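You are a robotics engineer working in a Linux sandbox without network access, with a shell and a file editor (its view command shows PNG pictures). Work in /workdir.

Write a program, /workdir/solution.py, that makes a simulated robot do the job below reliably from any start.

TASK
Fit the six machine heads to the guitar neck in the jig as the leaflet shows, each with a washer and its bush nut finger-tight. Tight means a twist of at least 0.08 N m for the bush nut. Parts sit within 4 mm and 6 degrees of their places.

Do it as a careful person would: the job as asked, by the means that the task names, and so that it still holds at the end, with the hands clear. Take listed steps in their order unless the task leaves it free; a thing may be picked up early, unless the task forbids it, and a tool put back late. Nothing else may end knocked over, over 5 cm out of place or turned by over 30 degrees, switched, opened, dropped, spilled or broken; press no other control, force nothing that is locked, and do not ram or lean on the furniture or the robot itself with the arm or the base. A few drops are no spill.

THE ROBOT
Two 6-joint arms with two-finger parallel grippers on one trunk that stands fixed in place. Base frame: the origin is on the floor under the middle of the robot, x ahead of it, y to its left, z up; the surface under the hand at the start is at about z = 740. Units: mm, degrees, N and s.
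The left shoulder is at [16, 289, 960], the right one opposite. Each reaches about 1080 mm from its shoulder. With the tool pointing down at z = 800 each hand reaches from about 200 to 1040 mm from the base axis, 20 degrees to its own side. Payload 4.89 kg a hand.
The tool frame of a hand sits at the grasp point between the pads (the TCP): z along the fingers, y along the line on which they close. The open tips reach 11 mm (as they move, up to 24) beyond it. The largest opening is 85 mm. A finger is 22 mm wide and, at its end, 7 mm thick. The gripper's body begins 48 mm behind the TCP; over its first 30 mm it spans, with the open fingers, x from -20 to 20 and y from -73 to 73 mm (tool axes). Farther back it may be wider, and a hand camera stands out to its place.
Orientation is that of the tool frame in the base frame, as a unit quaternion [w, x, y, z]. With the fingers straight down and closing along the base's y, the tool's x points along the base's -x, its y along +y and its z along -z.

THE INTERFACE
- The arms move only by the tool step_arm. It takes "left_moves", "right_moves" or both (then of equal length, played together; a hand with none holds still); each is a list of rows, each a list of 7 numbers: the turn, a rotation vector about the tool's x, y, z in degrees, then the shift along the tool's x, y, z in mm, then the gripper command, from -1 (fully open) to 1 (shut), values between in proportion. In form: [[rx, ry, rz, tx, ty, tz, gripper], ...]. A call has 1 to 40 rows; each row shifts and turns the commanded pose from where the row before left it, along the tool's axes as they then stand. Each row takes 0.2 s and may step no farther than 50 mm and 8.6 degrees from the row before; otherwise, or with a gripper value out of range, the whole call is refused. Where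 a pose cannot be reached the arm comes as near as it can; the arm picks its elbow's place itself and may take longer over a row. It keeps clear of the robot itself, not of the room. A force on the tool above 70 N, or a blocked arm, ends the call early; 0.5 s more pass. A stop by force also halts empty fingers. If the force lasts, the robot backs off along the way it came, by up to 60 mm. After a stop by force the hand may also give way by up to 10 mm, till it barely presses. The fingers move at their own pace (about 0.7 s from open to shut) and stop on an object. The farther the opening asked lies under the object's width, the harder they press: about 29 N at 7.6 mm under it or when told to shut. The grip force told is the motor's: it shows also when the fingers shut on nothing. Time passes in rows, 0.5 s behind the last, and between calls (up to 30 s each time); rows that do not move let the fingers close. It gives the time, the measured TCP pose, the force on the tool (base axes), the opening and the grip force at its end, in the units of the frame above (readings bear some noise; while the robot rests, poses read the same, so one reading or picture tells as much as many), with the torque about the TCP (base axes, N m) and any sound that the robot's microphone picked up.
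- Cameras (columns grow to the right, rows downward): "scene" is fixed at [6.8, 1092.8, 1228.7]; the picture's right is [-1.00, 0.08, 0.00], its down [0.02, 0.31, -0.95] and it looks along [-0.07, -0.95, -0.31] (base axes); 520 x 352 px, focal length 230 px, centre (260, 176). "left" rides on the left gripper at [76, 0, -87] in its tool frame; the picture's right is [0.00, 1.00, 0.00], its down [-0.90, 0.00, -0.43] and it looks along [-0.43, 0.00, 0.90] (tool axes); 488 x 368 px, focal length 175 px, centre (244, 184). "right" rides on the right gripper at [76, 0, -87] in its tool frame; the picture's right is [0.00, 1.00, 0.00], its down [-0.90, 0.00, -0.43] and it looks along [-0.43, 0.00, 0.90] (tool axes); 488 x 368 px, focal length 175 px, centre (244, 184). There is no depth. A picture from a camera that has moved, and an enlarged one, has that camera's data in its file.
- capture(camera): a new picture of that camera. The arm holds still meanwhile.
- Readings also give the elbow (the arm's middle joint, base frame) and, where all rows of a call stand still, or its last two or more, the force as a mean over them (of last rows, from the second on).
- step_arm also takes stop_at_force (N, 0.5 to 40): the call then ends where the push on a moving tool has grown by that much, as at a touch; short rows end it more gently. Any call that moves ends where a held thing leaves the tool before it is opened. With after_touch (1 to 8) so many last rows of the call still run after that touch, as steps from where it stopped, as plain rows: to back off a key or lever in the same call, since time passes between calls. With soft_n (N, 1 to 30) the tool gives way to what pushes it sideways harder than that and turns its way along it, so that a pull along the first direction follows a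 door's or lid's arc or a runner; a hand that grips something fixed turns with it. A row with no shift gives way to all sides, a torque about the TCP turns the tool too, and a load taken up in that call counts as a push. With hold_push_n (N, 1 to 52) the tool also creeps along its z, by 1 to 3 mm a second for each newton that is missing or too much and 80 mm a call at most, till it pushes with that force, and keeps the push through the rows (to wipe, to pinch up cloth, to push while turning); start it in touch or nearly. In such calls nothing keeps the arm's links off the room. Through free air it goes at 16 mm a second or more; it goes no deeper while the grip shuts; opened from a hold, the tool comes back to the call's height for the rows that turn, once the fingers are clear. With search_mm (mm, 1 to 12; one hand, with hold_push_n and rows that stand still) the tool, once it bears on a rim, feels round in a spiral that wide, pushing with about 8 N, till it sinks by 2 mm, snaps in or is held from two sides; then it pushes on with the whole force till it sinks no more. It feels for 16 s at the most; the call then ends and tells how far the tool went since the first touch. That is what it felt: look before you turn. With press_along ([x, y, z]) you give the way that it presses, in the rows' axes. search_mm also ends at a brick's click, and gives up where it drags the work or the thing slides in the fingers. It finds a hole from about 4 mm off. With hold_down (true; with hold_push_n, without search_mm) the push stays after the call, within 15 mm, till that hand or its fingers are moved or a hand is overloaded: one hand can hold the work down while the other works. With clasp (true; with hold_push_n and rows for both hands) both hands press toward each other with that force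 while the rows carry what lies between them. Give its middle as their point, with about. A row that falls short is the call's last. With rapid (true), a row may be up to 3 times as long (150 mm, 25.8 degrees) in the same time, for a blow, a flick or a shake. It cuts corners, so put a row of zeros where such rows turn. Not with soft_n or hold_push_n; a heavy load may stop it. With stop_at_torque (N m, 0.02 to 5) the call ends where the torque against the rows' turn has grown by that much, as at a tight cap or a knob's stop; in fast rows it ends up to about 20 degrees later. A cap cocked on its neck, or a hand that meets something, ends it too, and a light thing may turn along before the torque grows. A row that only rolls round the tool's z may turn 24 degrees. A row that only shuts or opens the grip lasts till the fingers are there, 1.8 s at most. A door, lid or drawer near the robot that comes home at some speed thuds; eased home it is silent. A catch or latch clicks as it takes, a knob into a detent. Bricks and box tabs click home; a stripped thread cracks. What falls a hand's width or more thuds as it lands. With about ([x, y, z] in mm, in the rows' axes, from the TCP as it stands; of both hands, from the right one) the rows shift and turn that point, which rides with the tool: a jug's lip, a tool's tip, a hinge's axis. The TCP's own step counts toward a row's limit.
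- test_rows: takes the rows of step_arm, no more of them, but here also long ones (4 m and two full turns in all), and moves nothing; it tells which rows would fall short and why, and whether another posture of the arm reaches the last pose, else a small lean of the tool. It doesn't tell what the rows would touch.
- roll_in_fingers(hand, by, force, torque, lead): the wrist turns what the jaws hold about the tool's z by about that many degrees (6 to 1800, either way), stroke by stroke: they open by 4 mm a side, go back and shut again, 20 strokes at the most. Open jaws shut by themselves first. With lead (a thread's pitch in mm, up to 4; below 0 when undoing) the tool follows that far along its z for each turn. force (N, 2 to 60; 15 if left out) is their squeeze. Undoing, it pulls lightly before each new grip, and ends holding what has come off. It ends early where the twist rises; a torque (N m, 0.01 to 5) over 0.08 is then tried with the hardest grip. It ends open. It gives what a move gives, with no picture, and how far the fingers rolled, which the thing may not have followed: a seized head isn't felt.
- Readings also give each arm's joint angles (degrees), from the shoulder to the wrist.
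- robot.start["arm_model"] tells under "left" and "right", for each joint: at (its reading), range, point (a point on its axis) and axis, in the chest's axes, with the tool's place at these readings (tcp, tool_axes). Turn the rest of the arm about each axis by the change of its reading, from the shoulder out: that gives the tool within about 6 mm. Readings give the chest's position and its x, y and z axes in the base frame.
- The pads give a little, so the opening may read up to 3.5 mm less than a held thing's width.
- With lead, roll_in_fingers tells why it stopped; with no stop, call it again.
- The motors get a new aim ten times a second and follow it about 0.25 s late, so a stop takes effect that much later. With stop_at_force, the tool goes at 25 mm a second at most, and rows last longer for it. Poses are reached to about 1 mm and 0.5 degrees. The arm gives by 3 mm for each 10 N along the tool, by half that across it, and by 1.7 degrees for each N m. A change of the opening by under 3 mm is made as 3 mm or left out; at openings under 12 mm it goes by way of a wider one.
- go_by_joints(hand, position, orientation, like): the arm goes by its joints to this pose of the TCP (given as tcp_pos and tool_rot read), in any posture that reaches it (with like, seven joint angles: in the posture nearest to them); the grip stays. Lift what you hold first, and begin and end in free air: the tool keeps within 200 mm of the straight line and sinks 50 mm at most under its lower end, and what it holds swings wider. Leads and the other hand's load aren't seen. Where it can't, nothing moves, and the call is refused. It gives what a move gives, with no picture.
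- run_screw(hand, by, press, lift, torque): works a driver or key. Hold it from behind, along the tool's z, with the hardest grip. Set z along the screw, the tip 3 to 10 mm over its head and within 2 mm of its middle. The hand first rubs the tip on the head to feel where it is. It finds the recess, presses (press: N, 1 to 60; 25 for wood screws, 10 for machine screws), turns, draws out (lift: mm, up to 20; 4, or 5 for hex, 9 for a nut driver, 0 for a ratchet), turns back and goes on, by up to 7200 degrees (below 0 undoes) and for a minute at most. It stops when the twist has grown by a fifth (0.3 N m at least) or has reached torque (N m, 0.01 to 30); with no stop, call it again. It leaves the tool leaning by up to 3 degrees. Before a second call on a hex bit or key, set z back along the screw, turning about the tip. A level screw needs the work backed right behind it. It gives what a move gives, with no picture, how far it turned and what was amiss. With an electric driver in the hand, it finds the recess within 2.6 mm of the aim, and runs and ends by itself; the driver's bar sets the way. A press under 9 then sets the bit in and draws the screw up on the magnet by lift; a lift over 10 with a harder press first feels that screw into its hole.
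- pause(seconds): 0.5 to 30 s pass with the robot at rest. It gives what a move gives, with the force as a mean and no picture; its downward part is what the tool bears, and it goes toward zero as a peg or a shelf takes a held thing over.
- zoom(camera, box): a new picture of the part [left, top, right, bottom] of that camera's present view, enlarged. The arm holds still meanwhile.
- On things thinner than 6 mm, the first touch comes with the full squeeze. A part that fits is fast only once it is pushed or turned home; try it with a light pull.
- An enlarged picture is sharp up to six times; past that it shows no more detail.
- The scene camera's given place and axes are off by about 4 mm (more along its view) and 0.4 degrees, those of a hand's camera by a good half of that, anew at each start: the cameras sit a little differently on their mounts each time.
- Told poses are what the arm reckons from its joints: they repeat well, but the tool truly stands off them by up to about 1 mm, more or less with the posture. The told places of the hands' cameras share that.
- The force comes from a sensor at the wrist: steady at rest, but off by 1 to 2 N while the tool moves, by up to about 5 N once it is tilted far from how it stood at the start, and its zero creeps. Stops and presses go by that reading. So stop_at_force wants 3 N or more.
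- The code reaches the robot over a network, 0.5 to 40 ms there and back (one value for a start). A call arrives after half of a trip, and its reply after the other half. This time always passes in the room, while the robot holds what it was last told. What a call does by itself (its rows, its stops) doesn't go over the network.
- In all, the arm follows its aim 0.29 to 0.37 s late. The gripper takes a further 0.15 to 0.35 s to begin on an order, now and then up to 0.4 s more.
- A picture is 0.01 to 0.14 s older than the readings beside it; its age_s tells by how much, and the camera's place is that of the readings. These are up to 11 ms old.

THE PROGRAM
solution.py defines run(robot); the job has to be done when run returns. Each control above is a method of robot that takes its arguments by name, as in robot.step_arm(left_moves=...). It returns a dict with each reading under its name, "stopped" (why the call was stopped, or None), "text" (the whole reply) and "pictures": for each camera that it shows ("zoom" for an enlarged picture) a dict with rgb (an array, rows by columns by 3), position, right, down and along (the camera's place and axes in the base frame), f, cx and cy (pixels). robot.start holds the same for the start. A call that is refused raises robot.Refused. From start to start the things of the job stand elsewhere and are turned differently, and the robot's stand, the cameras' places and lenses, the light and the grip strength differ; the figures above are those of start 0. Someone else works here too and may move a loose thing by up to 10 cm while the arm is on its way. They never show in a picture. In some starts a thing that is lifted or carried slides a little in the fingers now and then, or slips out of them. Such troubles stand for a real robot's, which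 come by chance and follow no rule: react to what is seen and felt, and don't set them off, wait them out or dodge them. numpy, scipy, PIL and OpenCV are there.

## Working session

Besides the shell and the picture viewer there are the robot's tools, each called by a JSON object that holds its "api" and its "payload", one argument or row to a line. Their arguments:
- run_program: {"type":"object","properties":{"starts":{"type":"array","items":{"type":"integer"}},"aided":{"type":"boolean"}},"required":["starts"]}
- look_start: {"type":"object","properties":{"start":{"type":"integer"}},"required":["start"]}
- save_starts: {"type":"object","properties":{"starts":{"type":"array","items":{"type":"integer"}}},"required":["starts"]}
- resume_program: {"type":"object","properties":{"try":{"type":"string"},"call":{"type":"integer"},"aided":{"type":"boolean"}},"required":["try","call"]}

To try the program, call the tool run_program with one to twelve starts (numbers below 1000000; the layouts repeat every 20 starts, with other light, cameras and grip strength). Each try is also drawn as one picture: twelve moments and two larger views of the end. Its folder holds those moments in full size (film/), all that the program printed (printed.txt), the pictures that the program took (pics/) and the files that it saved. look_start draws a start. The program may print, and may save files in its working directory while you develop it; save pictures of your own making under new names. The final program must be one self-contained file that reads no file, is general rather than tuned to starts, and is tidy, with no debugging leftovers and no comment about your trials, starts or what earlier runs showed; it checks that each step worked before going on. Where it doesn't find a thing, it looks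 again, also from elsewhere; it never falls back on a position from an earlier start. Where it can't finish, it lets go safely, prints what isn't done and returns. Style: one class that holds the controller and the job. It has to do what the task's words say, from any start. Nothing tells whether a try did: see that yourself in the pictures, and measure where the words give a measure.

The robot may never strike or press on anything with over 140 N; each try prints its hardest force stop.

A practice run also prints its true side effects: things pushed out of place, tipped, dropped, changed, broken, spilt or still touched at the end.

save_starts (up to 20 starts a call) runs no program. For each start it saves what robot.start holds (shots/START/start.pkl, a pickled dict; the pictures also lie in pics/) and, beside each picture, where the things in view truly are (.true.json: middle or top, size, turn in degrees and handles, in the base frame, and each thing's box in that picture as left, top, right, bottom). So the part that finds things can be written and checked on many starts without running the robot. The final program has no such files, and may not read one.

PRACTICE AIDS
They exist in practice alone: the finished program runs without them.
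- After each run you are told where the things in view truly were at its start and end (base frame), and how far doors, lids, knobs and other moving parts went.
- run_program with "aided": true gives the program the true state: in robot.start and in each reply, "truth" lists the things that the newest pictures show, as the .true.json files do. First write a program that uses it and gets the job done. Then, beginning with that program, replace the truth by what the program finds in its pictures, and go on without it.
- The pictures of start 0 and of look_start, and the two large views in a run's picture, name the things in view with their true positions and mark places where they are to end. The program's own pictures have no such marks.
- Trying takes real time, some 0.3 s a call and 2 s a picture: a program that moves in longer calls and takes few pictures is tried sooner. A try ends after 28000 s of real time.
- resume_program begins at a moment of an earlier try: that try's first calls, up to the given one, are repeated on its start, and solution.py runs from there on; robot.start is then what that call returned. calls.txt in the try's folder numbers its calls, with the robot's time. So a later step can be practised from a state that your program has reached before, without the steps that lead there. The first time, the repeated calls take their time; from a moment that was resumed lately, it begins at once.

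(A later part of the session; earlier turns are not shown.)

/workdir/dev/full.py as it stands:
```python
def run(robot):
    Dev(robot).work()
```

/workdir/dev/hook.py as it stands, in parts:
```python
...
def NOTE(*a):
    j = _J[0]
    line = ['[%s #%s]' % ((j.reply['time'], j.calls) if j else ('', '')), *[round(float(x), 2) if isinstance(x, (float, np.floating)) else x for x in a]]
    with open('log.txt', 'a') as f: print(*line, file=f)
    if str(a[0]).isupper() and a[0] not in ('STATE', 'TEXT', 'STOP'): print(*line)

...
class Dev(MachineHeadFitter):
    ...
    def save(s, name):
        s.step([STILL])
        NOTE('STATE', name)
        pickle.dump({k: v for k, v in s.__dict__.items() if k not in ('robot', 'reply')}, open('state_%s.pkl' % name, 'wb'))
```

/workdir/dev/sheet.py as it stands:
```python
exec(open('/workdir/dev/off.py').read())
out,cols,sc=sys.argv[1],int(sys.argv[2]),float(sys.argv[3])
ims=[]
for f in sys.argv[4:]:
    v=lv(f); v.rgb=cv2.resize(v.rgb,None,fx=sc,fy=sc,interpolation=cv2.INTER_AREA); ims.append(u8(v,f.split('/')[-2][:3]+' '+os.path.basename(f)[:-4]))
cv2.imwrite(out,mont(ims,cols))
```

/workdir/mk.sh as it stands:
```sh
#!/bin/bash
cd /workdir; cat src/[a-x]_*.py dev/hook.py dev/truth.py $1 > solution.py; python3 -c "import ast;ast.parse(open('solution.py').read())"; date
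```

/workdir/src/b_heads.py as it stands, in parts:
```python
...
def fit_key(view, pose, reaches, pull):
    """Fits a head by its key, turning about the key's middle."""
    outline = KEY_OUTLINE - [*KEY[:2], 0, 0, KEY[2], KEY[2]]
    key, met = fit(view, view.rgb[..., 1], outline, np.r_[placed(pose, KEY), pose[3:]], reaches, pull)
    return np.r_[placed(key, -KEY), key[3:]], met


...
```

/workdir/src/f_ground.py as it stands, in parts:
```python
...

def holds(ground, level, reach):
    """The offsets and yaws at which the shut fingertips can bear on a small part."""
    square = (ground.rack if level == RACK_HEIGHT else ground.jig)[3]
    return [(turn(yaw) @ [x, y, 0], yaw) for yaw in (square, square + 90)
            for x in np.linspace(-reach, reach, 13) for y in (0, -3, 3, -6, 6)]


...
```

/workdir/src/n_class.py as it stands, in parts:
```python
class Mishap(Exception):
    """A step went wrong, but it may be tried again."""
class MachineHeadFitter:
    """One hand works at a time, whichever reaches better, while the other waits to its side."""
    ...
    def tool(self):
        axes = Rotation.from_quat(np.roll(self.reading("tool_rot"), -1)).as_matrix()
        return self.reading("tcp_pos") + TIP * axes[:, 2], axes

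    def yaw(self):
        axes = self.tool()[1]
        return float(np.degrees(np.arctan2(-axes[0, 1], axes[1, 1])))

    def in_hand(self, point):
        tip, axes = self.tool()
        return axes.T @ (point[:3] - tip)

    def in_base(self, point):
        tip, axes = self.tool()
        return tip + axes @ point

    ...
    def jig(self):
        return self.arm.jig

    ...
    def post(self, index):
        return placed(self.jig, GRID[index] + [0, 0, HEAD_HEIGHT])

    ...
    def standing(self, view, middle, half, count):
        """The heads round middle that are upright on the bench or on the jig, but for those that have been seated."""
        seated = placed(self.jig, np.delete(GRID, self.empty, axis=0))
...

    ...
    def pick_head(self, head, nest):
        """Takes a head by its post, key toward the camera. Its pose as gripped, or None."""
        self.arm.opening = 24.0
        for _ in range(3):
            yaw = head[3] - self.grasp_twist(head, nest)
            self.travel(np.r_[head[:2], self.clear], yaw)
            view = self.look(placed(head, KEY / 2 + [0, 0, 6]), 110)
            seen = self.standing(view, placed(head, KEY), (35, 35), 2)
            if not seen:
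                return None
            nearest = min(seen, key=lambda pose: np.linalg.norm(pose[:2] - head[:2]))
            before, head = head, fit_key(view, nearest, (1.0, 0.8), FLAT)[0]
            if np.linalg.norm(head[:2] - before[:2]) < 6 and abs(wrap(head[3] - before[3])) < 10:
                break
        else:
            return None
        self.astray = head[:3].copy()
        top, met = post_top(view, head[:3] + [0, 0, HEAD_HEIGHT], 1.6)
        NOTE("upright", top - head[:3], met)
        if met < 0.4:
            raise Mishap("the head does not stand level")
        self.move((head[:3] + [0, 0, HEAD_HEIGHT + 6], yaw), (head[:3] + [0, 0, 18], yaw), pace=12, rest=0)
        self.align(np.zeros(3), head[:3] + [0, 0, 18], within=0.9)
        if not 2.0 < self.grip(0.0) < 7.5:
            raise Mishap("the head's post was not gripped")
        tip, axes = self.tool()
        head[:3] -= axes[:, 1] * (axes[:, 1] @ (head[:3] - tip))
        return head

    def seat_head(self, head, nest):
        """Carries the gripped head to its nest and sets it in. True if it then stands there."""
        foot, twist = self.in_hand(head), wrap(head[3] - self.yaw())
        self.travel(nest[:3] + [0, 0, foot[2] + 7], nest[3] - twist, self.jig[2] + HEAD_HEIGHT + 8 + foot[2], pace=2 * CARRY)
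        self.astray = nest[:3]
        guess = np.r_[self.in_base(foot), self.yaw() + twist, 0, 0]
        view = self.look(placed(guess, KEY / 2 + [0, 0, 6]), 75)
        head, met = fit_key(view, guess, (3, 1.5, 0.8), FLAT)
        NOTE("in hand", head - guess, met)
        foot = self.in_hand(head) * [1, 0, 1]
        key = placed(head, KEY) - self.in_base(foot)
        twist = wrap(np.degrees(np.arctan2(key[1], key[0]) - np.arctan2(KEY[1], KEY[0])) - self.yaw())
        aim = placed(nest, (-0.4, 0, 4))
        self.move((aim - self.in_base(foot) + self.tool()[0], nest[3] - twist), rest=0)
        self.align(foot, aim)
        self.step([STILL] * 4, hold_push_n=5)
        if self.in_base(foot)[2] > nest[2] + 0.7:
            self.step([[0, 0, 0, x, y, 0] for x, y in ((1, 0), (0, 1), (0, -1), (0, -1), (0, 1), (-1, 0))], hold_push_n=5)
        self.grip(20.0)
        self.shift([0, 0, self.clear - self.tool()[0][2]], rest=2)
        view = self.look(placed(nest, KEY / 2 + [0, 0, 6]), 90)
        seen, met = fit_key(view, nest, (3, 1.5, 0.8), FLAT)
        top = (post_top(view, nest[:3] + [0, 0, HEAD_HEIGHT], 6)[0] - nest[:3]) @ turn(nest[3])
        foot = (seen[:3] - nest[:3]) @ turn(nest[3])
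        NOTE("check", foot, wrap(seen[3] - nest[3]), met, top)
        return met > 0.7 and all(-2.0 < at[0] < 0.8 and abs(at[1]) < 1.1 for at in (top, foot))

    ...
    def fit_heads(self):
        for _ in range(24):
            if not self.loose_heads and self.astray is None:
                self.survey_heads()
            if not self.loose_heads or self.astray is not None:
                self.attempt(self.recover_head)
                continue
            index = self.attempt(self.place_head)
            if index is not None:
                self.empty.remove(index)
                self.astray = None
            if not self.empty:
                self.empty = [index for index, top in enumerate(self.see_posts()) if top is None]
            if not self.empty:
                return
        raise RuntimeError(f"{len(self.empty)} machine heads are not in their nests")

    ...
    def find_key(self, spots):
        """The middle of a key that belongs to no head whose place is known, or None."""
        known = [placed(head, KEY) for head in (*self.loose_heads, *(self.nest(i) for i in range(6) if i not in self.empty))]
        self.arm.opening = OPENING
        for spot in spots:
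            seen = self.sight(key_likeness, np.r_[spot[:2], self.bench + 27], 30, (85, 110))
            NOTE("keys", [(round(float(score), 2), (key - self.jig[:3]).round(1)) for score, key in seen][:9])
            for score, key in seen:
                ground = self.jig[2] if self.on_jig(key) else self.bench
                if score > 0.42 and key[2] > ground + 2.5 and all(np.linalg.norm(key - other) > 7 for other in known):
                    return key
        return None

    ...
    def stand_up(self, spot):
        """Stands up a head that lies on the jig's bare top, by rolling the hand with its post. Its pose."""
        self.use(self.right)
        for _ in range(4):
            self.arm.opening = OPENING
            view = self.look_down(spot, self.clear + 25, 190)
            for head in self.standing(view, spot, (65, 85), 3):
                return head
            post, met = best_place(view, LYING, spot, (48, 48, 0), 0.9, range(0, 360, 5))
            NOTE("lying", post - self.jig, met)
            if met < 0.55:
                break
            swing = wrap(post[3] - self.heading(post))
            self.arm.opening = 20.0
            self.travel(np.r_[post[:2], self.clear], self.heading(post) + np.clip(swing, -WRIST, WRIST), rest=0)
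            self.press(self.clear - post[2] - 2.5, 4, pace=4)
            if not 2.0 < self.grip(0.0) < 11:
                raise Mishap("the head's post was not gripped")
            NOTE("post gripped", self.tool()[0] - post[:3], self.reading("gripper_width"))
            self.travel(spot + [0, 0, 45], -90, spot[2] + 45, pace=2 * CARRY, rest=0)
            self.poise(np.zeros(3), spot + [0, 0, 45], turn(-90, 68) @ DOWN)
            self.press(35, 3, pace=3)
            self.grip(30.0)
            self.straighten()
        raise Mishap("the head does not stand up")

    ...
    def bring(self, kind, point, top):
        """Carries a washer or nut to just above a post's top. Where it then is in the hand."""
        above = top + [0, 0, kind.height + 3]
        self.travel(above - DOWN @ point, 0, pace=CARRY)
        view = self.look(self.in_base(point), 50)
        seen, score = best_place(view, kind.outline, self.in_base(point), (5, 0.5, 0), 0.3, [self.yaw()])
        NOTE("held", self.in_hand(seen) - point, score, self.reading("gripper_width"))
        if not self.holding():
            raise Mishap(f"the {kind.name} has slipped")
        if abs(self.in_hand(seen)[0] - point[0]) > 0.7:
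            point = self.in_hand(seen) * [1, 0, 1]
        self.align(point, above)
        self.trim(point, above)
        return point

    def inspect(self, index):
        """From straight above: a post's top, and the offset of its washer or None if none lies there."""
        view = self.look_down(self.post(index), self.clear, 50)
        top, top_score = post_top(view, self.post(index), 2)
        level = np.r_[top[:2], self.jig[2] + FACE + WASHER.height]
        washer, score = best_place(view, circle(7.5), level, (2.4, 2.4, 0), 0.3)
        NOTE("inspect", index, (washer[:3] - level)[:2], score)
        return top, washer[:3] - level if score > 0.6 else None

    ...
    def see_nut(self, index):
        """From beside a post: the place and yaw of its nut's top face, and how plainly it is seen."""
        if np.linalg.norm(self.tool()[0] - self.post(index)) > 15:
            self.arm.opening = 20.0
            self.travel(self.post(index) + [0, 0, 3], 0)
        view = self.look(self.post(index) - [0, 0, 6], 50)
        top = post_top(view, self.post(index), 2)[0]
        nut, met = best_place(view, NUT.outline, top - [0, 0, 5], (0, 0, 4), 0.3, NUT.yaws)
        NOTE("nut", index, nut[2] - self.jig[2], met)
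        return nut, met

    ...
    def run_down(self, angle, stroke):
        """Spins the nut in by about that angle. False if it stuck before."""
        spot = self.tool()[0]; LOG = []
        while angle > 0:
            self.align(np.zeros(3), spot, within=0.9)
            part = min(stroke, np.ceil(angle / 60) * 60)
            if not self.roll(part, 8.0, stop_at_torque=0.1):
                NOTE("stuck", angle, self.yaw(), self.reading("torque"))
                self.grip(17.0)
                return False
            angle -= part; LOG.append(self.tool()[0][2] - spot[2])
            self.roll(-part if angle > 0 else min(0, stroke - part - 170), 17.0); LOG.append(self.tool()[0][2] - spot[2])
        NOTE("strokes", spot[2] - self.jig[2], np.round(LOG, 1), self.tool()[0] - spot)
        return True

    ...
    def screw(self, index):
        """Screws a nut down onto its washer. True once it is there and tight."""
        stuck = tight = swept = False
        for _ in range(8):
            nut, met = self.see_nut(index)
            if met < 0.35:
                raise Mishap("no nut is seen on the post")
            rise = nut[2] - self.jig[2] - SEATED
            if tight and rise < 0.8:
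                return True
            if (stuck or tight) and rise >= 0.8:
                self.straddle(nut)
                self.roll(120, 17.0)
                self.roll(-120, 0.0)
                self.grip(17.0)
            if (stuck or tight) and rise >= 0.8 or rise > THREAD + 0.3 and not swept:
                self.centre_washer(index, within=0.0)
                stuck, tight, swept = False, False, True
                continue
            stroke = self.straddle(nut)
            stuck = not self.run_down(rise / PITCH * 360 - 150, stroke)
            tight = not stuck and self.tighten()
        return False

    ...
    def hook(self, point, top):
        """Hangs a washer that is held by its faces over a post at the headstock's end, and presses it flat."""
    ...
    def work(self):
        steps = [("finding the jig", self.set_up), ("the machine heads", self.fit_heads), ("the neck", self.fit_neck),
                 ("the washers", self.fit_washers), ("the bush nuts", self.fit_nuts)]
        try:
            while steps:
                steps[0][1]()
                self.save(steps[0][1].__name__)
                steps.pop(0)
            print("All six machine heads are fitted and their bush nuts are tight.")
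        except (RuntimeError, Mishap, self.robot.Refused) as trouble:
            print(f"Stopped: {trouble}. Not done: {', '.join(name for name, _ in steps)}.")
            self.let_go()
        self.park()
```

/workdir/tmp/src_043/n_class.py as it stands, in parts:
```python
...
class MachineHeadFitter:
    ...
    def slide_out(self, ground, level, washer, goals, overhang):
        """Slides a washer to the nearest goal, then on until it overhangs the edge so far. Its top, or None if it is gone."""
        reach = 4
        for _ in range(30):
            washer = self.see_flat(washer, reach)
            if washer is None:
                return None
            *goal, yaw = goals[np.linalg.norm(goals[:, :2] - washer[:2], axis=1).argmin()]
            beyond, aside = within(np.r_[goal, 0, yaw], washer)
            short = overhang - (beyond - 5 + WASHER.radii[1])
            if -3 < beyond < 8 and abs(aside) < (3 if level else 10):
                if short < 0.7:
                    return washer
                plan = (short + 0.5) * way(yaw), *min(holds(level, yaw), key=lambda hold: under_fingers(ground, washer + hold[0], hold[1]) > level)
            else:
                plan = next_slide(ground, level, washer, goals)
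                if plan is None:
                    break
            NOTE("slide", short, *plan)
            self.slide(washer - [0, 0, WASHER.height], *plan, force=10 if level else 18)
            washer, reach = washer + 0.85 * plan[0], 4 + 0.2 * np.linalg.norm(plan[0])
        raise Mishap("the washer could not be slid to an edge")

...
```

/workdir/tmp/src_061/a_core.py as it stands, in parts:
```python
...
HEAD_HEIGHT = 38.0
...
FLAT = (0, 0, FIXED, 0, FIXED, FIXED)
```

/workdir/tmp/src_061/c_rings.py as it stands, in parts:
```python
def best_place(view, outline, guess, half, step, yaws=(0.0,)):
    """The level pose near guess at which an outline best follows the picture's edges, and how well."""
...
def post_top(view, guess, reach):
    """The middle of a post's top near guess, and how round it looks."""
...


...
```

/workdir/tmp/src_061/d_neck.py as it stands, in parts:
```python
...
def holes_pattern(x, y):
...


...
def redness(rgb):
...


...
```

{"api": "resume_program", "payload": {
  "try": "021_start12",
  "call": 31
}}

```text
start 12: the program ran to its end; ended at 792 s after 362 calls; force stops 0; side effects: none; picture: runs/063_start12/film.png
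truly, at the start (base frame, mm): guitar neck middle [740.0, -253.0, 779.0], turned -91.0 degrees; machine head middle [480.0, -122.0, 759.0], turned 72.0 degrees; machine head middle [443.0, -196.0, 759.0], turned 94.0 degrees; washer middle [458.0, 107.0, 757.0], turned -98.0 degrees; machine head middle [488.0, -242.0, 759.0], turned 86.0 degrees; washer middle [453.0, 66.0, 757.0], turned -98.0 degrees; machine head middle [454.0, -303.0, 759.0], turned 101.0 degrees; washer middle [447.0, 24.0, 757.0], turned -98.0 degrees; machine head middle [453.0, -367.0, 759.0], turned -111.0 degrees; washer middle [442.0, -17.0, 757.0], turned -98.0 degrees; machine head middle [451.0, -464.0, 759.0], turned 150.0 degrees; washer middle [436.0, -59.0, 757.0], turned -98.0 degrees; bush nut middle [498.0, 145.0, 753.0], turned -98.0 degrees; bush nut middle [492.0, 103.0, 753.0], turned -98.0 degrees; bush nut middle [487.0, 61.0, 753.0], turned -98.0 degrees; bush nut middle [481.0, 20.0, 753.0], turned -98.0 degrees
truly, at the end (base frame, mm): guitar neck middle [740.0, -253.0, 779.0], turned -91.0 degrees; machine head middle [636.0, 55.0, 771.0], turned -89.0 degrees; washer middle [465.0, 138.0, 757.0], turned -98.0 degrees; machine head middle [557.0, 102.0, 771.0], turned 90.0 degrees; washer middle [459.0, 97.0, 757.0], turned -98.0 degrees; machine head middle [557.0, 58.0, 771.0], turned 90.0 degrees; washer middle [453.0, 55.0, 757.0], turned -97.0 degrees; machine head middle [558.0, 16.0, 771.0], turned 90.0 degrees; machine head middle [611.0, -132.0, 771.0], turned -89.0 degrees; machine head middle [636.0, 98.0, 771.0], turned -90.0 degrees; bush nut middle [498.0, 134.0, 753.0], turned -99.0 degrees; bush nut middle [492.0, 92.0, 753.0], turned -98.0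 degrees; bush nut middle [486.0, 51.0, 753.0], turned -98.0 degrees; bush nut middle [481.0, 9.0, 753.0], turned -97.0 degrees; neck stand middle [740.0, -262.0, 753.0], turned -91.0 degrees; leaflet middle [916.0, -113.0, 873.0], turned -91.0 degrees
[138.4 #79] DROP [26.01 42.99 64.4 ]
[138.4 #79] MISHAP place_head the held thing left the tool [25.52 43.14 65.1 ] 18.2
[150.3 #88] STRAY head [-17.35  47.59  31.75] 0
[184.8 #100] MISHAP recover_head the head's post was not gripped [  19.63 -205.92   19.9 ] 0.0
[198.3 #109] STRAY head [ -13.19 -160.18   13.25] 0
[280.9 #139] DROP [11.45 18.68 63.84]
[280.9 #139] MISHAP place_head the held thing left the tool [25.12 42.86 63.9 ] 18.2
[293.6 #148] STRAY head [15.64 -8.14 15.  ] 0
[378.0 #178] DROP [-3.25 -5.63 64.4 ]
[378.0 #178] MISHAP place_head the held thing left the tool [25.46 43.4  65.2 ] 18.2
[390.6 #187] STRAY head [ 24.15 -45.42   6.25] 0
[425.1 #203] DROP [-17.99 -29.79  63.84]
[425.1 #203] MISHAP place_head the held thing left the tool [11.35 18.51 64.1 ] 18.2
[479.6 #230] DROP [  9.8  -22.24  64.03]
[479.6 #230] MISHAP place_head the held thing left the tool [25.37  0.05 62.7 ] 18.2
[492.2 #239] STRAY head [ -3.38 -57.93  12.5 ] 0
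[524.5 #255] DROP [  9.74 -22.23  63.81]
[524.5 #255] MISHAP place_head the held thing left the tool [26.11 -0.36 63.8 ] 18.2
[537.3 #264] STRAY head [ -6.96 -96.16   8.25] 1
[551.5 #271] DROP [-39.25 -88.71  64.29]
[551.5 #271] MISHAP place_head the held thing left the tool [ -6.45 -44.45  64.2 ] 18.2
[611.4 #308] STRAY head [  -0.68 -170.2    15.  ] 0
[735.9 #373] STRAY head [-147.13 -118.86   15.75] 0
[792.0 #393] ENDED 1 machine heads are not in their nests
```

```bash
cd /workdir && R=$(ls -d runs/063*) && cat $R/log.txt | sed 's/array//g' | cut -c1-330
```

```text
[70.7 #37] upright [ 0.75  0.2  38.  ] 0.52
[79.0 #41] in hand [ 0.03 -0.05  0.   -0.25 -0.    0.  ] 1.0
[84.8 #47] check [-0.38 -0.46  0.  ] -0.33 1.0 [ 0.45 -0.25 38.  ]
[88.0 #49] upright [ 1.05  0.15 38.  ] 0.59
[96.1 #53] in hand [-0.33 -0.28  0.   -0.56 -0.    0.  ] 1.0
[102.4 #59] check [-0.45  0.42  0.  ] -0.1 1.0 [ 0.4   0.65 38.  ]
[106.0 #61] upright [ 0.75  0.3  38.  ] 0.52
[114.5 #65] in hand [-0.37 -0.27  0.   -0.06 -0.    0.  ] 1.0
[119.8 #70] check [-0.3  -0.23 -0.  ] -0.17 1.0 [ 0.5 -0.1 38. ]
[128.0 #74] upright [-0.5   0.35 38.  ] 0.62
[138.4 #79] DROP [26.01 42.99 64.4 ]
[138.4 #79] MISHAP place_head the held thing left the tool [25.52 43.14 65.1 ] 18.2
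[148.8 #86] keys [(1.2, ([-17.4,  47.6,  31.8])), (0.4, ([-59.5,  48.8,  15.2])), (0.39, ([-59.5,   7.5,  15.2])), (0.38, ([-59.5, -33.7,  15.2]))]
[150.3 #88] STRAY head [-17.35  47.59  31.75] 0
[154.2 #90] key reached 0 [-0.02 -0.41 -3.25]
[155.4 #91] key gripped 13.2
[169.8 #97] lying [  19.31 -205.32    0.    180.01   -0.      0.  ] 0.56
[184.8 #100] MISHAP recover_head the head's post was not gripped [  19.63 -205.92   19.9 ] 0.0
[196.4 #107] keys [(0.92, ([ -13.2, -160.2,   13.2])), (0.18, ([ -54. , -305.2,  -10.5]))]
[198.3 #109] STRAY head [ -13.19 -160.18   13.25] 0
[209.2 #113] key reached 90 [-0.22 -0.3  -2.85]
[210.7 #114] key gripped 5.0
[223.7 #120] lying [  24.48 -200.15    0.    180.01   -0.      0.  ] 0.8
[238.9 #123] post gripped [0.15 0.39 2.7 ] 5.6
[267.1 #134] upright [ 0.8  0.2 38. ] 0.67
[280.9 #139] DROP [11.45 18.68 63.84]
[280.9 #139] MISHAP place_head the held thing left the tool [25.12 42.86 63.9 ] 18.2
[291.5 #146] keys [(1.21, ([15.6, -8.1, 15. ])), (0.39, ([-59.9,   6.7,  15.2])), (0.38, ([-59.9,  49.1,  15.2])), (0.37, ([-58.5, -32.8,  18. ])), (0.35, ([28. , 19.3, 21.5]))]
[293.6 #148] STRAY head [15.64 -8.14 15.  ] 0
[304.2 #152] key reached 90 [-0.15  0.39 -3.6 ]
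[305.7 #153] key gripped 5.0
[320.7 #159] lying [  25.16 -132.2     0.    180.01   -0.      0.  ] 0.76
[336.3 #162] post gripped [0.92 0.33 2.5 ] 5.6
[368.4 #173] upright [-0.75  0.15 38.  ] 0.75
[378.0 #178] DROP [-3.25 -5.63 64.4 ]
[378.0 #178] MISHAP place_head the held thing left the tool [25.46 43.4  65.2 ] 18.2
[388.5 #185] keys [(1.28, ([ 24.1, -45.4,   6.2])), (0.39, ([-59.5,  49. ,  15.2])), (0.39, ([-59.5,   7.2,  15.2])), (0.38, ([-59.5, -34. ,  15.2]))]
[390.6 #187] STRAY head [ 24.15 -45.42   6.25] 0
[395.9 #189] key reached 0 [-0.66 -0.34 -2.95]
[397.1 #190] key gripped 17.5
[415.5 #198] upright [-0.85  0.25 38.  ] 0.79
[425.1 #203] DROP [-17.99 -29.79  63.84]
[425.1 #203] MISHAP place_head the held thing left the tool [11.35 18.51 64.1 ] 18.2
[435.7 #210] keys [(1.2, ([-56.1,   5.1,   4.8])), (1.19, ([-56.6,  49.6,   3.2])), (1.18, ([-56.6, -37.8,   3.2]))]
[439.9 #212] upright [ 0.5   0.45 38.  ] 0.76
[449.8 #216] in hand [ 0.5   0.15  0.   -0.6  -0.    0.  ] 1.0
[455.3 #221] check [-0.82 -0.2   0.  ] 0.17 1.0 [ 0.  0. 38.]
[465.0 #225] upright [ 0.8  -0.05 38.  ] 0.59
[479.6 #230] DROP [  9.8  -22.24  64.03]
[479.6 #230] MISHAP place_head the held thing left the tool [25.37  0.05 62.7 ] 18.2
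[490.2 #237] keys [(1.26, ([56.8, 36.9,  6.2])), (1.22, ([ -3.4, -57.9,  12.5])), (0.38, ([-59.6,  46.9,  15.2])), (0.38, ([-59.6, -35. ,  15.2])), (0.38, ([-59.6,   5.1,  15.2])), (0.3, ([-11.5, -87.2,  38.2]))]
[492.2 #239] STRAY head [ -3.38 -57.93  12.5 ] 0
[496.4 #241] key reached 0 [ 0.11  0.57 -3.5 ]
[497.8 #242] key gripped 5.0
[515.3 #250] upright [-0.55  0.4  38.  ] 0.8
[524.5 #255] DROP [  9.74 -22.23  63.81]
[524.5 #255] MISHAP place_head the held thing left the tool [26.11 -0.36 63.8 ] 18.2
[535.1 #262] keys [(1.27, ([ -7. , -96.2,   8.2])), (1.27, ([56.4, 37. ,  6.2])), (0.4, ([-58.9,   5.3,  15.2])), (0.4, ([-58.9,  47.1,  15.2])), (0.4, ([-58.9, -34.8,  15.2]))]
[537.3 #264] STRAY head [ -6.96 -96.16   8.25] 1
[540.3 #266] upright [ 0.45  0.7  38.  ] 0.8
[551.5 #271] DROP [-39.25 -88.71  64.29]
[551.5 #271] MISHAP place_head the held thing left the tool [ -6.45 -44.45  64.2 ] 18.2
[562.1 #278] keys [(1.27, ([-56.7, -36.7,   6.5])), (1.27, ([-57.2,  49.3,   6.2])), (1.27, ([-56.7,   5.3,   6.5])), (1.09, ([58.3, 37.3,  1.2]))]
[595.4 #294] keys [(1.28, ([-56.9,   5.2,   6.5])), (1.28, ([-57.1,  49.2,   6.5])), (1.28, ([-56.7, -36.9,   7.2])), (1.26, ([56.7, 36.8,  6.5]))]
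[601.8 #300] keys [(1.28, ([-56.5,   5.3,   6.5])), (1.28, ([-56.5, -36.7,   6.5])), (1.28, ([-56.7,  49.2,   6.5])), (0.17, ([-147.7, -110. ,   15. ]))]
[609.5 #306] keys [(0.86, ([  -0.7, -170.2,   15. ])), (0.6, ([ -52.8, -296.5,    1.2]))]
[611.4 #308] STRAY head [  -0.68 -170.2    15.  ] 0
[616.2 #310] key reached 0 [ 0.26  0.18 -3.9 ]
[617.7 #311] key gripped 5.0
[628.5 #317] lying [ -30.87 -194.75    0.     90.01   -0.      0.  ] 0.83
[642.1 #320] post gripped [-0.57  0.77  1.8 ] 5.6
[666.6 #330] upright [ 0.85  0.3  38.  ] 0.7
[678.4 #334] in hand [ 0.03 -0.16  0.    0.07 -0.    0.  ] 1.0
[683.8 #339] check [-0.58  0.05  0.  ] 0.48 1.0 [ 0.2   0.15 38.  ]
[713.2 #353] keys [(1.28, ([-56.6, -36.9,   7.5])), (1.28, ([-56.9,   5.3,   6.5])), (1.28, ([-56.9,  49.2,   6.5])), (1.27, ([56.6, -6.2,  7.2])), (1.26, ([56.8, 36.9,  6.2]))]
[719.7 #359] keys [(1.28, ([-56.6,  49.2,   6.5])), (1.28, ([-56.5, -36.7,   6.5])), (1.28, ([-56.5,   5.3,   6.5])), (0.24, ([-146.6, -110. ,   15. ]))]
[727.4 #365] keys [(0.59, ([ -52.6, -296.8,    0. ]))]
[733.8 #371] keys [(0.95, ([-147.1, -118.9,   15.8])), (0.46, ([ -53.4, -295.8,    1.8]))]
[735.9 #373] STRAY head [-147.13 -118.86   15.75] 0
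[740.8 #375] key reached 0 [-0.04 -0.36 -3.45]
[742.2 #376] key gripped 5.0
[754.8 #382] lying [  34.16 -194.07    0.     90.01   -0.      0.  ] 0.81
[769.5 #385] post gripped [0.01 0.16 2.7 ] 5.6
[792.0 #393] ENDED 1 machine heads are not in their nests
```

```bash
cd /workdir && R=runs/063_start12; python dev/sheet.py tmp/s1.png 4 0.75 $R/v*_recover_head.pkl $R/v*_stand_up.pkl; cat dt.sh dm.sh; sed -n 40,80p dev/d3.py
```

```text
#!/bin/bash
# dt.sh START STEP PLAN
prev=fit_neck; [ $2 = fit_nuts ] && prev=fit_washers
(echo; echo "LIMIT=${LIMIT:-350}; STATE='/workdir/runs/$1/state_$prev.pkl'; PLAN=$3; STEP='$2'"; cat dev/d3.py) > tmp/main.py; ./mk.sh tmp/main.py; grep "STATE $prev" runs/$1/log.txt
#!/bin/bash
# dm.sh "{(START, STEP): PLAN, ...}"  picks the case whose saved moment is the resumed one
(echo; echo "LIMIT=${LIMIT:-350}; CASES=$1"; sed '/^def run/,$d' dev/d3.py; cat <<'F'
def run(robot):
    global STEP
    import re
    def when(k):
        prev = 'fit_neck' if k[1] == 'fit_washers' else 'fit_washers'
        t = [l for l in open('/workdir/runs/%s/log.txt' % k[0]) if 'STATE ' + prev in l][0]
        return abs(float(re.match(r'\[([\d.]+)', t).group(1)) - robot.start['time']), prev
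    k = min(CASES, key=when); STEP = k[1]
    j = Dropper(robot, '/workdir/runs/%s/state_%s.pkl' % (k[0], when(k)[1])); j.plan = list(CASES[k]); j.stock = []; j.astray = None
    NOTE('CASE', k, when(k))
    try: getattr(j, STEP)()
    except (RuntimeError, Mishap) as e: NOTE('ENDED', e)
    except Exception:
        import traceback; traceback.print_exc()
F
) > tmp/main.py; ./mk.sh tmp/main.py
    def inspect(s, i):
        r = super().inspect(i)
        if r[1] is not None and STEP == 'fit_washers': NOTE('PLACED', i)
        return r
    def screw(s, index):
        nut, met = s.see_nut(index); NOTE('PLACED', index, nut[2] - s.jig[2], met); return met > 0.4

def run(robot):
    j = Dropper(robot, STATE); j.plan = list(PLAN); j.stock = []; j.astray = None
    try: getattr(j, STEP)()
    except (RuntimeError, Mishap) as e: NOTE('ENDED', e)
    except Exception:
        import traceback; traceback.print_exc()
```

View /workdir/tmp/s1.png

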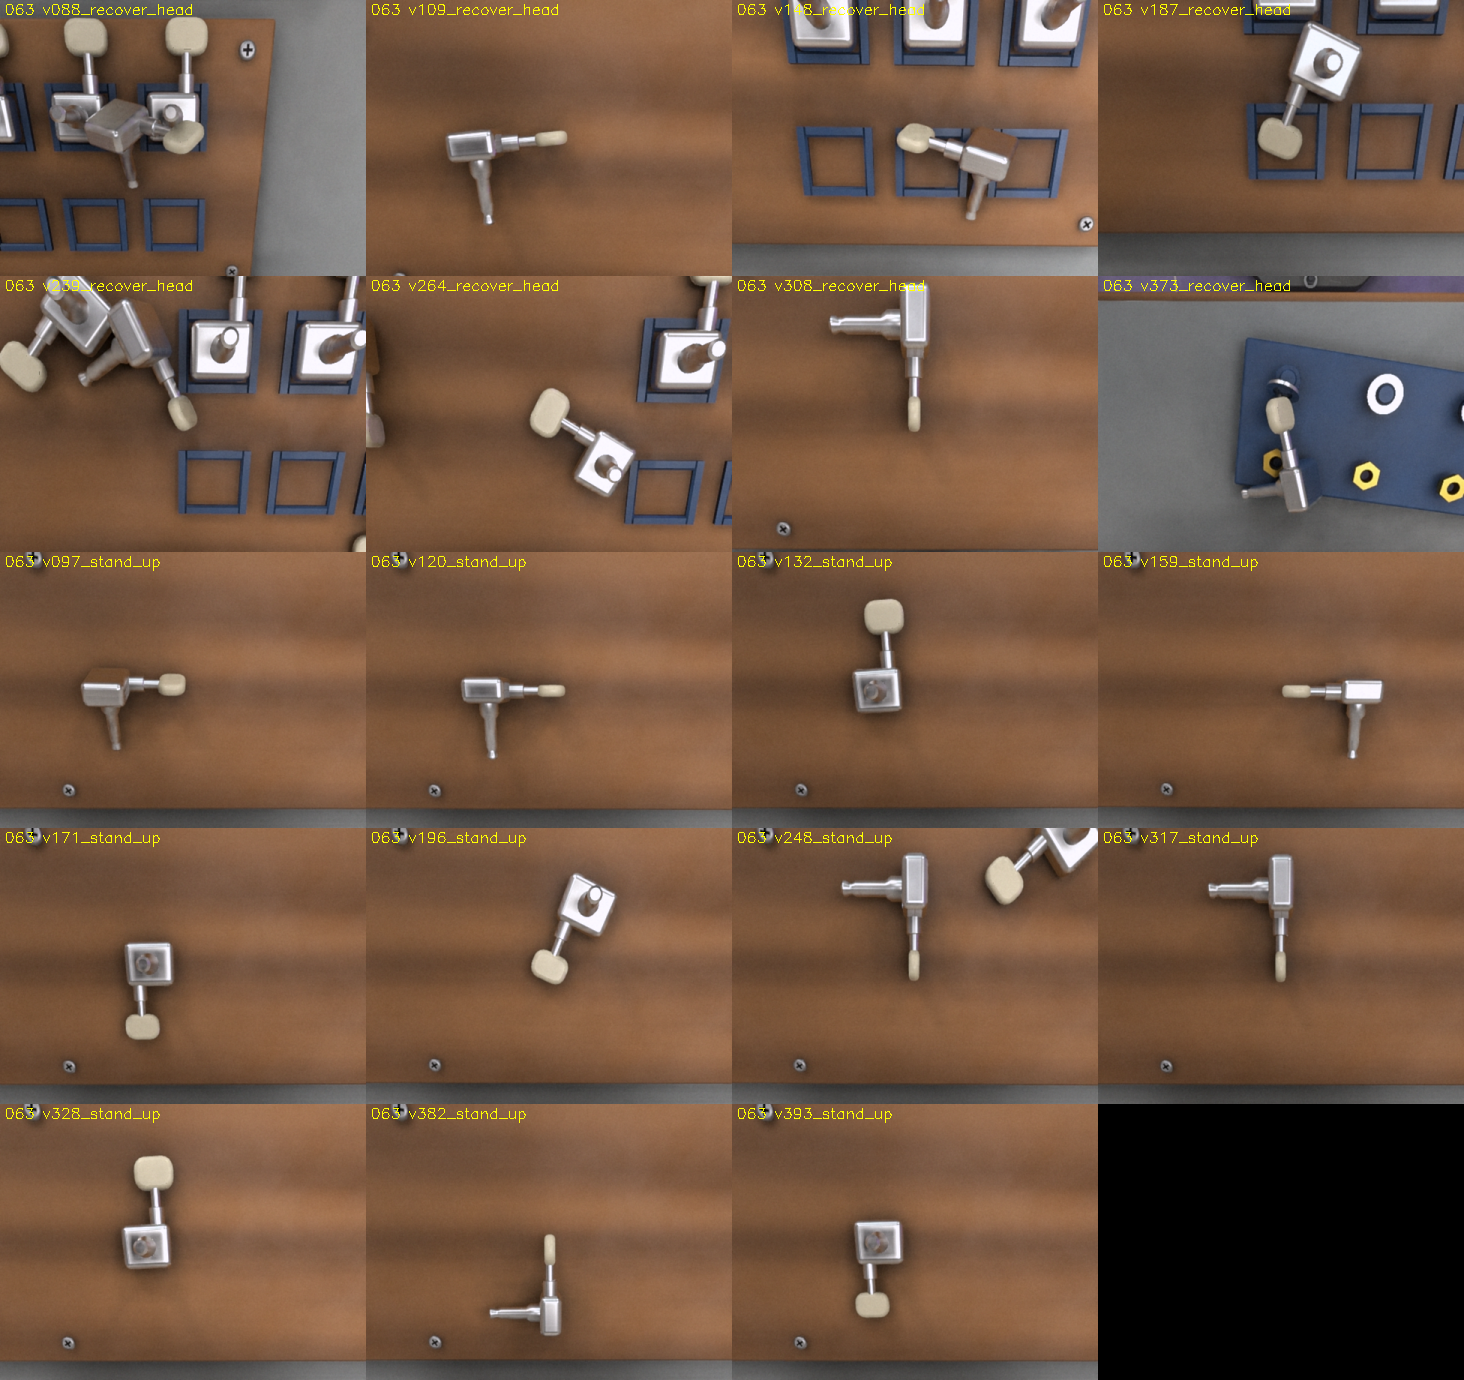

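```bash
cd /workdir && python - <<'E'
p='/workdir/src/n_class.py'; s=open(p).read()
s=s.replace("for _ in range(24):\n            if not self.loose_heads and","for _ in range(30):\n            if not self.loose_heads and")
s=s.replace("if score > 0.42 and key[2]","if score > 0.62 and key[2]")
s=s.replace("self.standing(view, spot, (65, 85), 3)","self.standing(view, spot, (52, 58), 3)")
s=s.replace("            if met < 0.55:\n                break\n            swing","            if met < 0.65:\n                break\n            swing")
s=s.replace("        if met < 0.4:\n            raise Mishap(\"the head does not stand level\")","        if met < 0.37:\n            raise Mishap(\"the head does not stand level\")")
open(p,'w').write(s)
E
sed -i 's/j.stock = \[\]; j.astray = None$/j.stock = []; j.astray = None/' dm.sh
LIMIT=260 ./dm.sh "{('021_start10','fit_nuts'):[0.25,0.6,0.85]}"; grep "STATE fit_washers" runs/021_start10/log.txt
```

```text
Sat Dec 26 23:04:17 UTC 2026
[355.8 #241] STATE fit_washers
```

{"api": "resume_program", "payload": {
  "try": "021_start10",
  "call": 241
}}

```text
start 10: the program ran to its end; ended at 753 s after 259 calls; force stops 0; side effects: none; picture: runs/064_start10/film.png
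truly, at the start (base frame, mm): guitar neck middle [727.0, -206.0, 779.0], turned -92.0 degrees; machine head middle [456.0, -202.0, 759.0], turned 82.0 degrees; washer middle [459.0, 140.0, 757.0], turned -91.0 degrees; machine head middle [433.0, -443.0, 759.0], turned 108.0 degrees; washer middle [458.0, 98.0, 757.0], turned -91.0 degrees; machine head middle [493.0, -264.0, 759.0], turned 157.0 degrees; washer middle [457.0, 56.0, 757.0], turned -91.0 degrees; machine head middle [427.0, -353.0, 759.0], turned -147.0 degrees; washer middle [456.0, 14.0, 757.0], turned -91.0 degrees; machine head middle [496.0, -376.0, 759.0], turned 28.0 degrees; washer middle [455.0, -28.0, 757.0], turned -91.0 degrees; machine head middle [472.0, -523.0, 759.0], turned 38.0 degrees; washer middle [454.0, -70.0, 757.0], turned -91.0 degrees; bush nut middle [492.0, 97.0, 753.0], turned -91.0 degrees; bush nut middle [491.0, 55.0, 753.0], turned -91.0 degrees; bush nut middle [490.0, 13.0, 753.0], turned -91.0 degrees
truly, at the end (base frame, mm): guitar neck middle [597.0, -230.0, 777.0], turned -90.0 degrees; machine head middle [558.0, 51.0, 771.0], turned 90.0 degrees; washer middle [572.0, -36.0, 778.0], turned -92.0 degrees; washer middle [571.0, 6.0, 778.0], turned -94.0 degrees; machine head middle [558.0, 8.0, 771.0], turned 90.0 degrees; washer middle [571.0, 50.0, 778.0], turned -90.0 degrees; washer middle [623.0, -36.0, 778.0], turned -92.0 degrees; machine head middle [558.0, -35.0, 771.0], turned 90.0 degrees; washer middle [623.0, 7.0, 778.0], turned -91.0 degrees; machine head middle [637.0, -38.0, 771.0], turned -90.0 degrees; washer middle [623.0, 50.0, 778.0], turned -91.0 degrees; bush nut middle [491.0, 55.0, 753.0], turned -91.0 degrees; bush nut middle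 [623.0, -36.0, 782.0], turned -90.0 degrees; bush nut middle [623.0, 7.0, 782.0], turned -90.0 degrees; bush nut middle [623.0, 49.0, 782.0], turned 90.0 degrees; peg board middle [473.0, 34.0, 749.0], turned -91.0 degrees
[355.8 #241] CASE ('021_start10', 'fit_nuts') (0.0, 'fit_washers')
[370.7 #252] DROP bush nut [-77.49 -49.86  52.15]
[370.7 #252] MISHAP place_nut the held thing left the tool [-56.71 -31.87  52.3 ] 18.1
[405.3 #283] STRAY bush nut [-84.46 -63.36  -7.25] 0.0
[505.2 #327] PLACED 0 34.88 0.81
[518.9 #336] DROP bush nut [-27.31 -14.79  52.08]
[518.9 #336] MISHAP place_nut the held thing left the tool [-0.26 -7.42 52.  ] 18.3
[550.8 #365] STRAY bush nut [-44.79 -19.13   9.5 ] 12.0
[577.9 #387] STRAY bush nut [-55.38 -16.32  10.  ] 12.0
[602.2 #406] STRAY bush nut [-62.04 -16.63   9.25] 12.0
[643.7 #426] PLACED 1 34.88 0.81
[667.1 #442] DROP bush nut [ -0.59 -33.52  52.08]
[667.1 #442] MISHAP place_nut the held thing left the tool [ 25.85 -43.26  52.  ] 18.1
[697.5 #469] STRAY bush nut [-15.13 -28.94  34.25] 36.8
[739.6 #490] PLACED 2 34.8 0.8
[752.5 #500] ENDED plan done
```

```bash
cd /workdir && R=$(ls -d runs/064*) && cat $R/log.txt | sed 's/array//g' | cut -c1-250
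```

```text
[355.8 #241] CASE ('021_start10', 'fit_nuts') (0.0, 'fit_washers')
[357.8 #243] inspect 0 [-0.08  0.45] 0.99
[360.4 #245] rack [-123.9    27.15   -4.     -1.42   -0.     -0.  ] 0.72 bush nut 6
[370.7 #252] DROP bush nut [-77.49 -49.86  52.15]
[370.7 #252] MISHAP place_nut the held thing left the tool [-56.71 -31.87  52.3 ] 18.1
[373.7 #255] nut 0 30.75 0.4
[375.9 #257] nut 1 30.45 0.36
[378.1 #259] nut 2 30.52 0.38
[380.4 #261] nut 3 30.83 0.37
[382.6 #263] nut 4 30.67 0.35
[384.7 #265] nut 5 29.92 0.36
[387.3 #267] inspect 0 [-0.08  0.45] 0.99
[389.9 #269] rack [-123.61   26.99   -4.     -1.42   -0.     -0.  ] 0.75 bush nut 5
[391.7 #271] rack [-123.46   27.01   -4.     -1.45   -0.     -0.  ] 0.75 bush nut 5
[398.8 #277] sighted [(1.0, ([-84.6, -63.4,  -5.8]))]
[405.3 #283] close [(1.1, ([-84.5, -63.4,  -7.2]))]
[405.3 #283] STRAY bush nut [-84.46 -63.36  -7.25] 0.0
[409.4 #285] stray reached [ 0.35 -0.5  -0.1 ]
[410.6 #286] stray gripped 12.7
[424.3 #292] rest on its side [-118.57  197.13  -12.    179.92    0.     -0.  ] [np.float64(0.33), np.float64(0.3), np.float64(0.84)]
[429.2 #294] stray reached [0.17 0.06 0.7 ]
[430.5 #295] stray gripped 12.7
[458.1 #302] rest on its side [-115.27  197.03  -12.     -0.08    0.     -0.  ] [np.float64(0.38), np.float64(0.36), np.float64(0.9)]
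[468.8 #308] roll [0.19 0.41 1.39] 12.7
[475.2 #311] rolled [ 0.12 -0.52  7.93] 12.7
[481.7 #316] rest upright [-121.97  197.23  -12.    -30.08    0.     -0.  ] [np.float64(0.97), np.float64(0.67), np.float64(0.49)]
[499.3 #323] held [ 0.07  0.08 -0.  ] 0.92 10.8
[505.2 #327] nut 0 34.88 0.81
[505.2 #327] PLACED 0 34.88 0.81
[507.6 #329] inspect 1 [0. 0.] 0.98
[518.9 #336] DROP bush nut [-27.31 -14.79  52.08]
[518.9 #336] MISHAP place_nut the held thing left the tool [-0.26 -7.42 52.  ] 18.3
[521.9 #339] nut 1 30.6 0.39
[524.0 #341] nut 2 30.45 0.36
[526.4 #343] nut 3 30.45 0.36
[528.5 #345] nut 4 30.6 0.35
[530.6 #347] nut 5 30.6 0.35
[533.2 #349] inspect 1 [0.08 0.  ] 0.98
[535.7 #351] rack [-123.69   27.06   -4.     -1.4    -0.     -0.  ] 0.77 bush nut 4
[537.4 #353] rack [-123.65   27.04   -4.     -1.43   -0.     -0.  ] 0.77 bush nut 4
[544.4 #359] sighted [(1.01, ([-45.9, -18.8,  10.8]))]
[550.8 #365] close [(0.88, ([-44.8, -19.1,   9.5]))]
[550.8 #365] STRAY bush nut [-44.79 -19.13   9.5 ] 12.0
[564.6 #375] rack [-123.79   27.17   -4.     -1.43   -0.     -0.  ] 0.77 bush nut 4
[571.5 #381] sighted [(1.15, ([-55.2, -16.3,   9.5])), (0.0, ([35.3, 43. ,  6.8]))]
[577.9 #387] close [(0.94, ([-55.4, -16.3,  10. ]))]
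[577.9 #387] STRAY bush nut [-55.38 -16.32  10.  ] 12.0
[588.9 #394] rack [-123.66   27.19   -4.     -1.42   -0.     -0.  ] 0.77 bush nut 4
[595.8 #400] sighted [(1.14, ([-61.8, -16.9,   8. ]))]
[602.2 #406] close [(0.9, ([-62. , -16.6,   9.2]))]
[602.2 #406] STRAY bush nut [-62.04 -16.63   9.25] 12.0
[608.4 #408] stray reached [ 0.08 -0.03 -0.15]
[609.6 #409] stray gripped 12.5
[624.4 #415] rest upright [-115.87  197.7   -12.      8.92    0.     -0.  ] [np.float64(0.96), np.float64(0.64), np.float64(0.44)]
[638.5 #422] held [ 0.22  0.08 -0.  ] 0.92 11.2
[643.7 #426] nut 1 34.88 0.81
[643.7 #426] PLACED 1 34.88 0.81
[646.1 #428] inspect 2 [0.38 0.68] 0.96
[655.3 #435] inspect 2 [0.3  0.52] 0.96
[667.1 #442] DROP bush nut [ -0.59 -33.52  52.08]
[667.1 #442] MISHAP place_nut the held thing left the tool [ 25.85 -43.26  52.  ] 18.1
[670.1 #445] nut 2 30.52 0.38
[672.5 #447] nut 3 30.38 0.35
[674.7 #449] nut 4 30.67 0.33
[676.9 #451] nut 5 30.52 0.34
[679.5 #453] inspect 2 [0.3  0.52] 0.97
[682.1 #455] rack [-123.72   27.08   -4.     -1.4    -0.     -0.  ] 0.79 bush nut 3
[684.0 #457] rack [-123.65   27.13   -4.     -1.37   -0.     -0.  ] 0.79 bush nut 3
[691.2 #463] sighted [(1.11, ([-15.1, -29. ,  31.8]))]
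[697.5 #469] close [(0.96, ([-15.1, -28.9,  34.2]))]
[697.5 #469] STRAY bush nut [-15.13 -28.94  34.25] 36.8
[702.6 #471] stray reached [ 0.13 -0.24  0.15]
[704.0 #472] stray gripped 11.2
[718.8 #478] rest upright [-115.77  197.15  -12.    -12.08    0.     -0.  ] [np.float64(0.96), np.float64(0.61), np.float64(0.48)]
[733.7 #485] held [0.   0.07 0.  ] 0.91 10.8
[739.6 #490] nut 2 34.8 0.8
[739.6 #490] PLACED 2 34.8 0.8
[742.0 #492] inspect 3 [-0.6   1.05] 0.98
[752.5 #500] inspect 3 [-0.08  0.22] 0.99
[752.5 #500] ENDED plan done
```

```bash
cd /workdir && cat runs/02[01]_*/log.txt runs/061_*/log.txt | grep -E "\] nut [0-9]" | awk '$5<31.5{print $6}' | sort -n | uniq -c | tr '\n' ' '; echo; python - <<'E'
import re,glob
p='/workdir/src/n_class.py'; s=open(p).read()
s=s.replace("spot = self.tool()[0]; LOG = []","spot = self.tool()[0]")
s=s.replace("; LOG.append(self.tool()[0][2] - spot[2])","")
s=s.replace('''        NOTE("strokes", spot[2] - self.jig[2], np.round(LOG, 1), self.tool()[0] - spot)\n''','')
s=s.replace("            if met < 0.35:\n                raise Mishap(\"no nut is seen","            if met < 0.46:\n                raise Mishap(\"no nut is seen")
s=s.replace("                self.save(steps[0][1].__name__)\n","                NOTE_STATE(self, steps[0][1].__name__)\n")
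s=s.replace("        top, top_score = post_top(view, self.post(index), 2)\n","        top = post_top(view, self.post(index), 2)[0]\n")
s=s.replace("        head, met = fit_key(view, guess, (3, 1.5, 0.8), FLAT)\n        NOTE(\"in hand\", head - guess, met)","        head = fit_key(view, guess, (3, 1.5, 0.8), FLAT)[0]\n        NOTE(\"in hand\", head - guess)")
s=s.replace('''        seen, score = best_place(view, kind.outline, self.in_base(point), (5, 0.5, 0), 0.3, [self.yaw()])
        NOTE("held", self.in_hand(seen) - point, score, ''','''        seen = best_place(view, kind.outline, self.in_base(point), (5, 0.5, 0), 0.3, [self.yaw()])[0]
        NOTE("held", self.in_hand(seen) - point, ''')
s=s.replace('''        top, met = post_top(view, head[:3] + [0, 0, HEAD_HEIGHT], 1.6)
        NOTE("upright", top - head[:3], met)
        if met < 0.37:''','''        NOTE("upright", post_top(view, head[:3] + [0, 0, HEAD_HEIGHT], 1.6)[1])
        if post_top(view, head[:3] + [0, 0, HEAD_HEIGHT], 1.6)[1] < 0.37:''')
open(p,'w').write(s)
p='/workdir/src/d_neck.py'; s=open(p).read()
s=re.sub(r"HOLES = .*\n","",s)
s=re.sub(r"def holes_pattern.*?\n\n\n","",s,flags=re.S); s=re.sub(r"def redness.*?\n\n\n","",s,flags=re.S)
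open(p,'w').write(s)
p='/workdir/src/f_ground.py'; s=open(p).read()
s=s.replace('''def holds(ground, level, reach):
    """The offsets and yaws at which the shut fingertips can bear on a small part."""''','''def holds(ground, level, reach):
    """The offsets and yaws at which the shut fingertips can bear on a small part."""''')
open(p,'w').write(s)
open('/workdir/dev/hook.py','a').write("\ndef NOTE_STATE(j, name): j.save(name)\n")
E
cat > mkfinal.py <<'E'
import glob,re,ast,sys,collections
s=''.join(open(f).read() for f in sorted(glob.glob('/workdir/src/[a-x]_*.py')))
s=re.sub(r'(?m)^ *NOTE(_STATE)?\(.*\n','',s)
s+='\n\ndef run(robot):\n    MachineHeadFitter(robot).work()\n'
t=ast.parse(s); assert 'NOTE' not in s
open(sys.argv[1],'w').write(s)
names=collections.Counter(n.id for n in ast.walk(t) if isinstance(n,ast.Name) and isinstance(n.ctx,ast.Load))
names.update(n.attr for n in ast.walk(t) if isinstance(n,ast.Attribute))
defs=[n.name for n in ast.walk(t) if isinstance(n,(ast.FunctionDef,ast.ClassDef))]+[x.id for n in t.body if isinstance(n,ast.Assign) for x in ast.walk(n) if isinstance(x,ast.Name) and isinstance(x.ctx,ast.Store)]
print('unused:',[d for d in defs if not names[d]])
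import builtins
glob_names=set(defs)|{a.asname or a.name for n in t.body if isinstance(n,(ast.Import,ast.ImportFrom)) for a in n.names}|set(dir(builtins))
for f in ast.walk(t):
    if isinstance(f,ast.FunctionDef):
        st={n.id for n in ast.walk(f) if isinstance(n,ast.Name) and isinstance(n.ctx,ast.Store)}|{a.arg for n in ast.walk(f) if isinstance(n,ast.arguments) for a in n.args+n.kwonlyargs+[x for x in (n.vararg,n.kwarg) if x]}|{n.name for n in ast.walk(f) if isinstance(n,ast.ExceptHandler) and n.name}
        ld={n.id for n in ast.walk(f) if isinstance(n,ast.Name) and isinstance(n.ctx,ast.Load)}
        if st-ld-{'_','self'}: print('unused in',f.name,st-ld-{'_','self'})
        if ld-st-glob_names and f.col_offset<=4: print('free in',f.name,ld-st-glob_names)
print(len(s.splitlines()),'lines; longest',max(map(len,s.splitlines())))
E
python mkfinal.py tmp/final.py; ./mk.sh dev/full.py; cp -r src tmp/src_065
```

```text
      3 0.55       3 0.56       7 0.57       7 0.58       7 0.59       5 0.6       5 0.61       2 0.62       4 0.63       1 0.64       1 0.65 
unused: ['__init__', 'LEVEL']
free in search {'outline', 'view', 'field'}
free in pattern {'kind'}
free in room {'across', 'along'}
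1702 lines; longest 129
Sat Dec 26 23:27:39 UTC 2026
```

```bash
cd /workdir && sed -i '/^LEVEL = /d' src/a_core.py && python mkfinal.py tmp/final.py && ./mk.sh dev/full.py
```

```text
unused: ['__init__']
free in search {'outline', 'field', 'view'}
free in pattern {'kind'}
free in room {'across', 'along'}
1701 lines; longest 129
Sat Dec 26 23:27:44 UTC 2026
```

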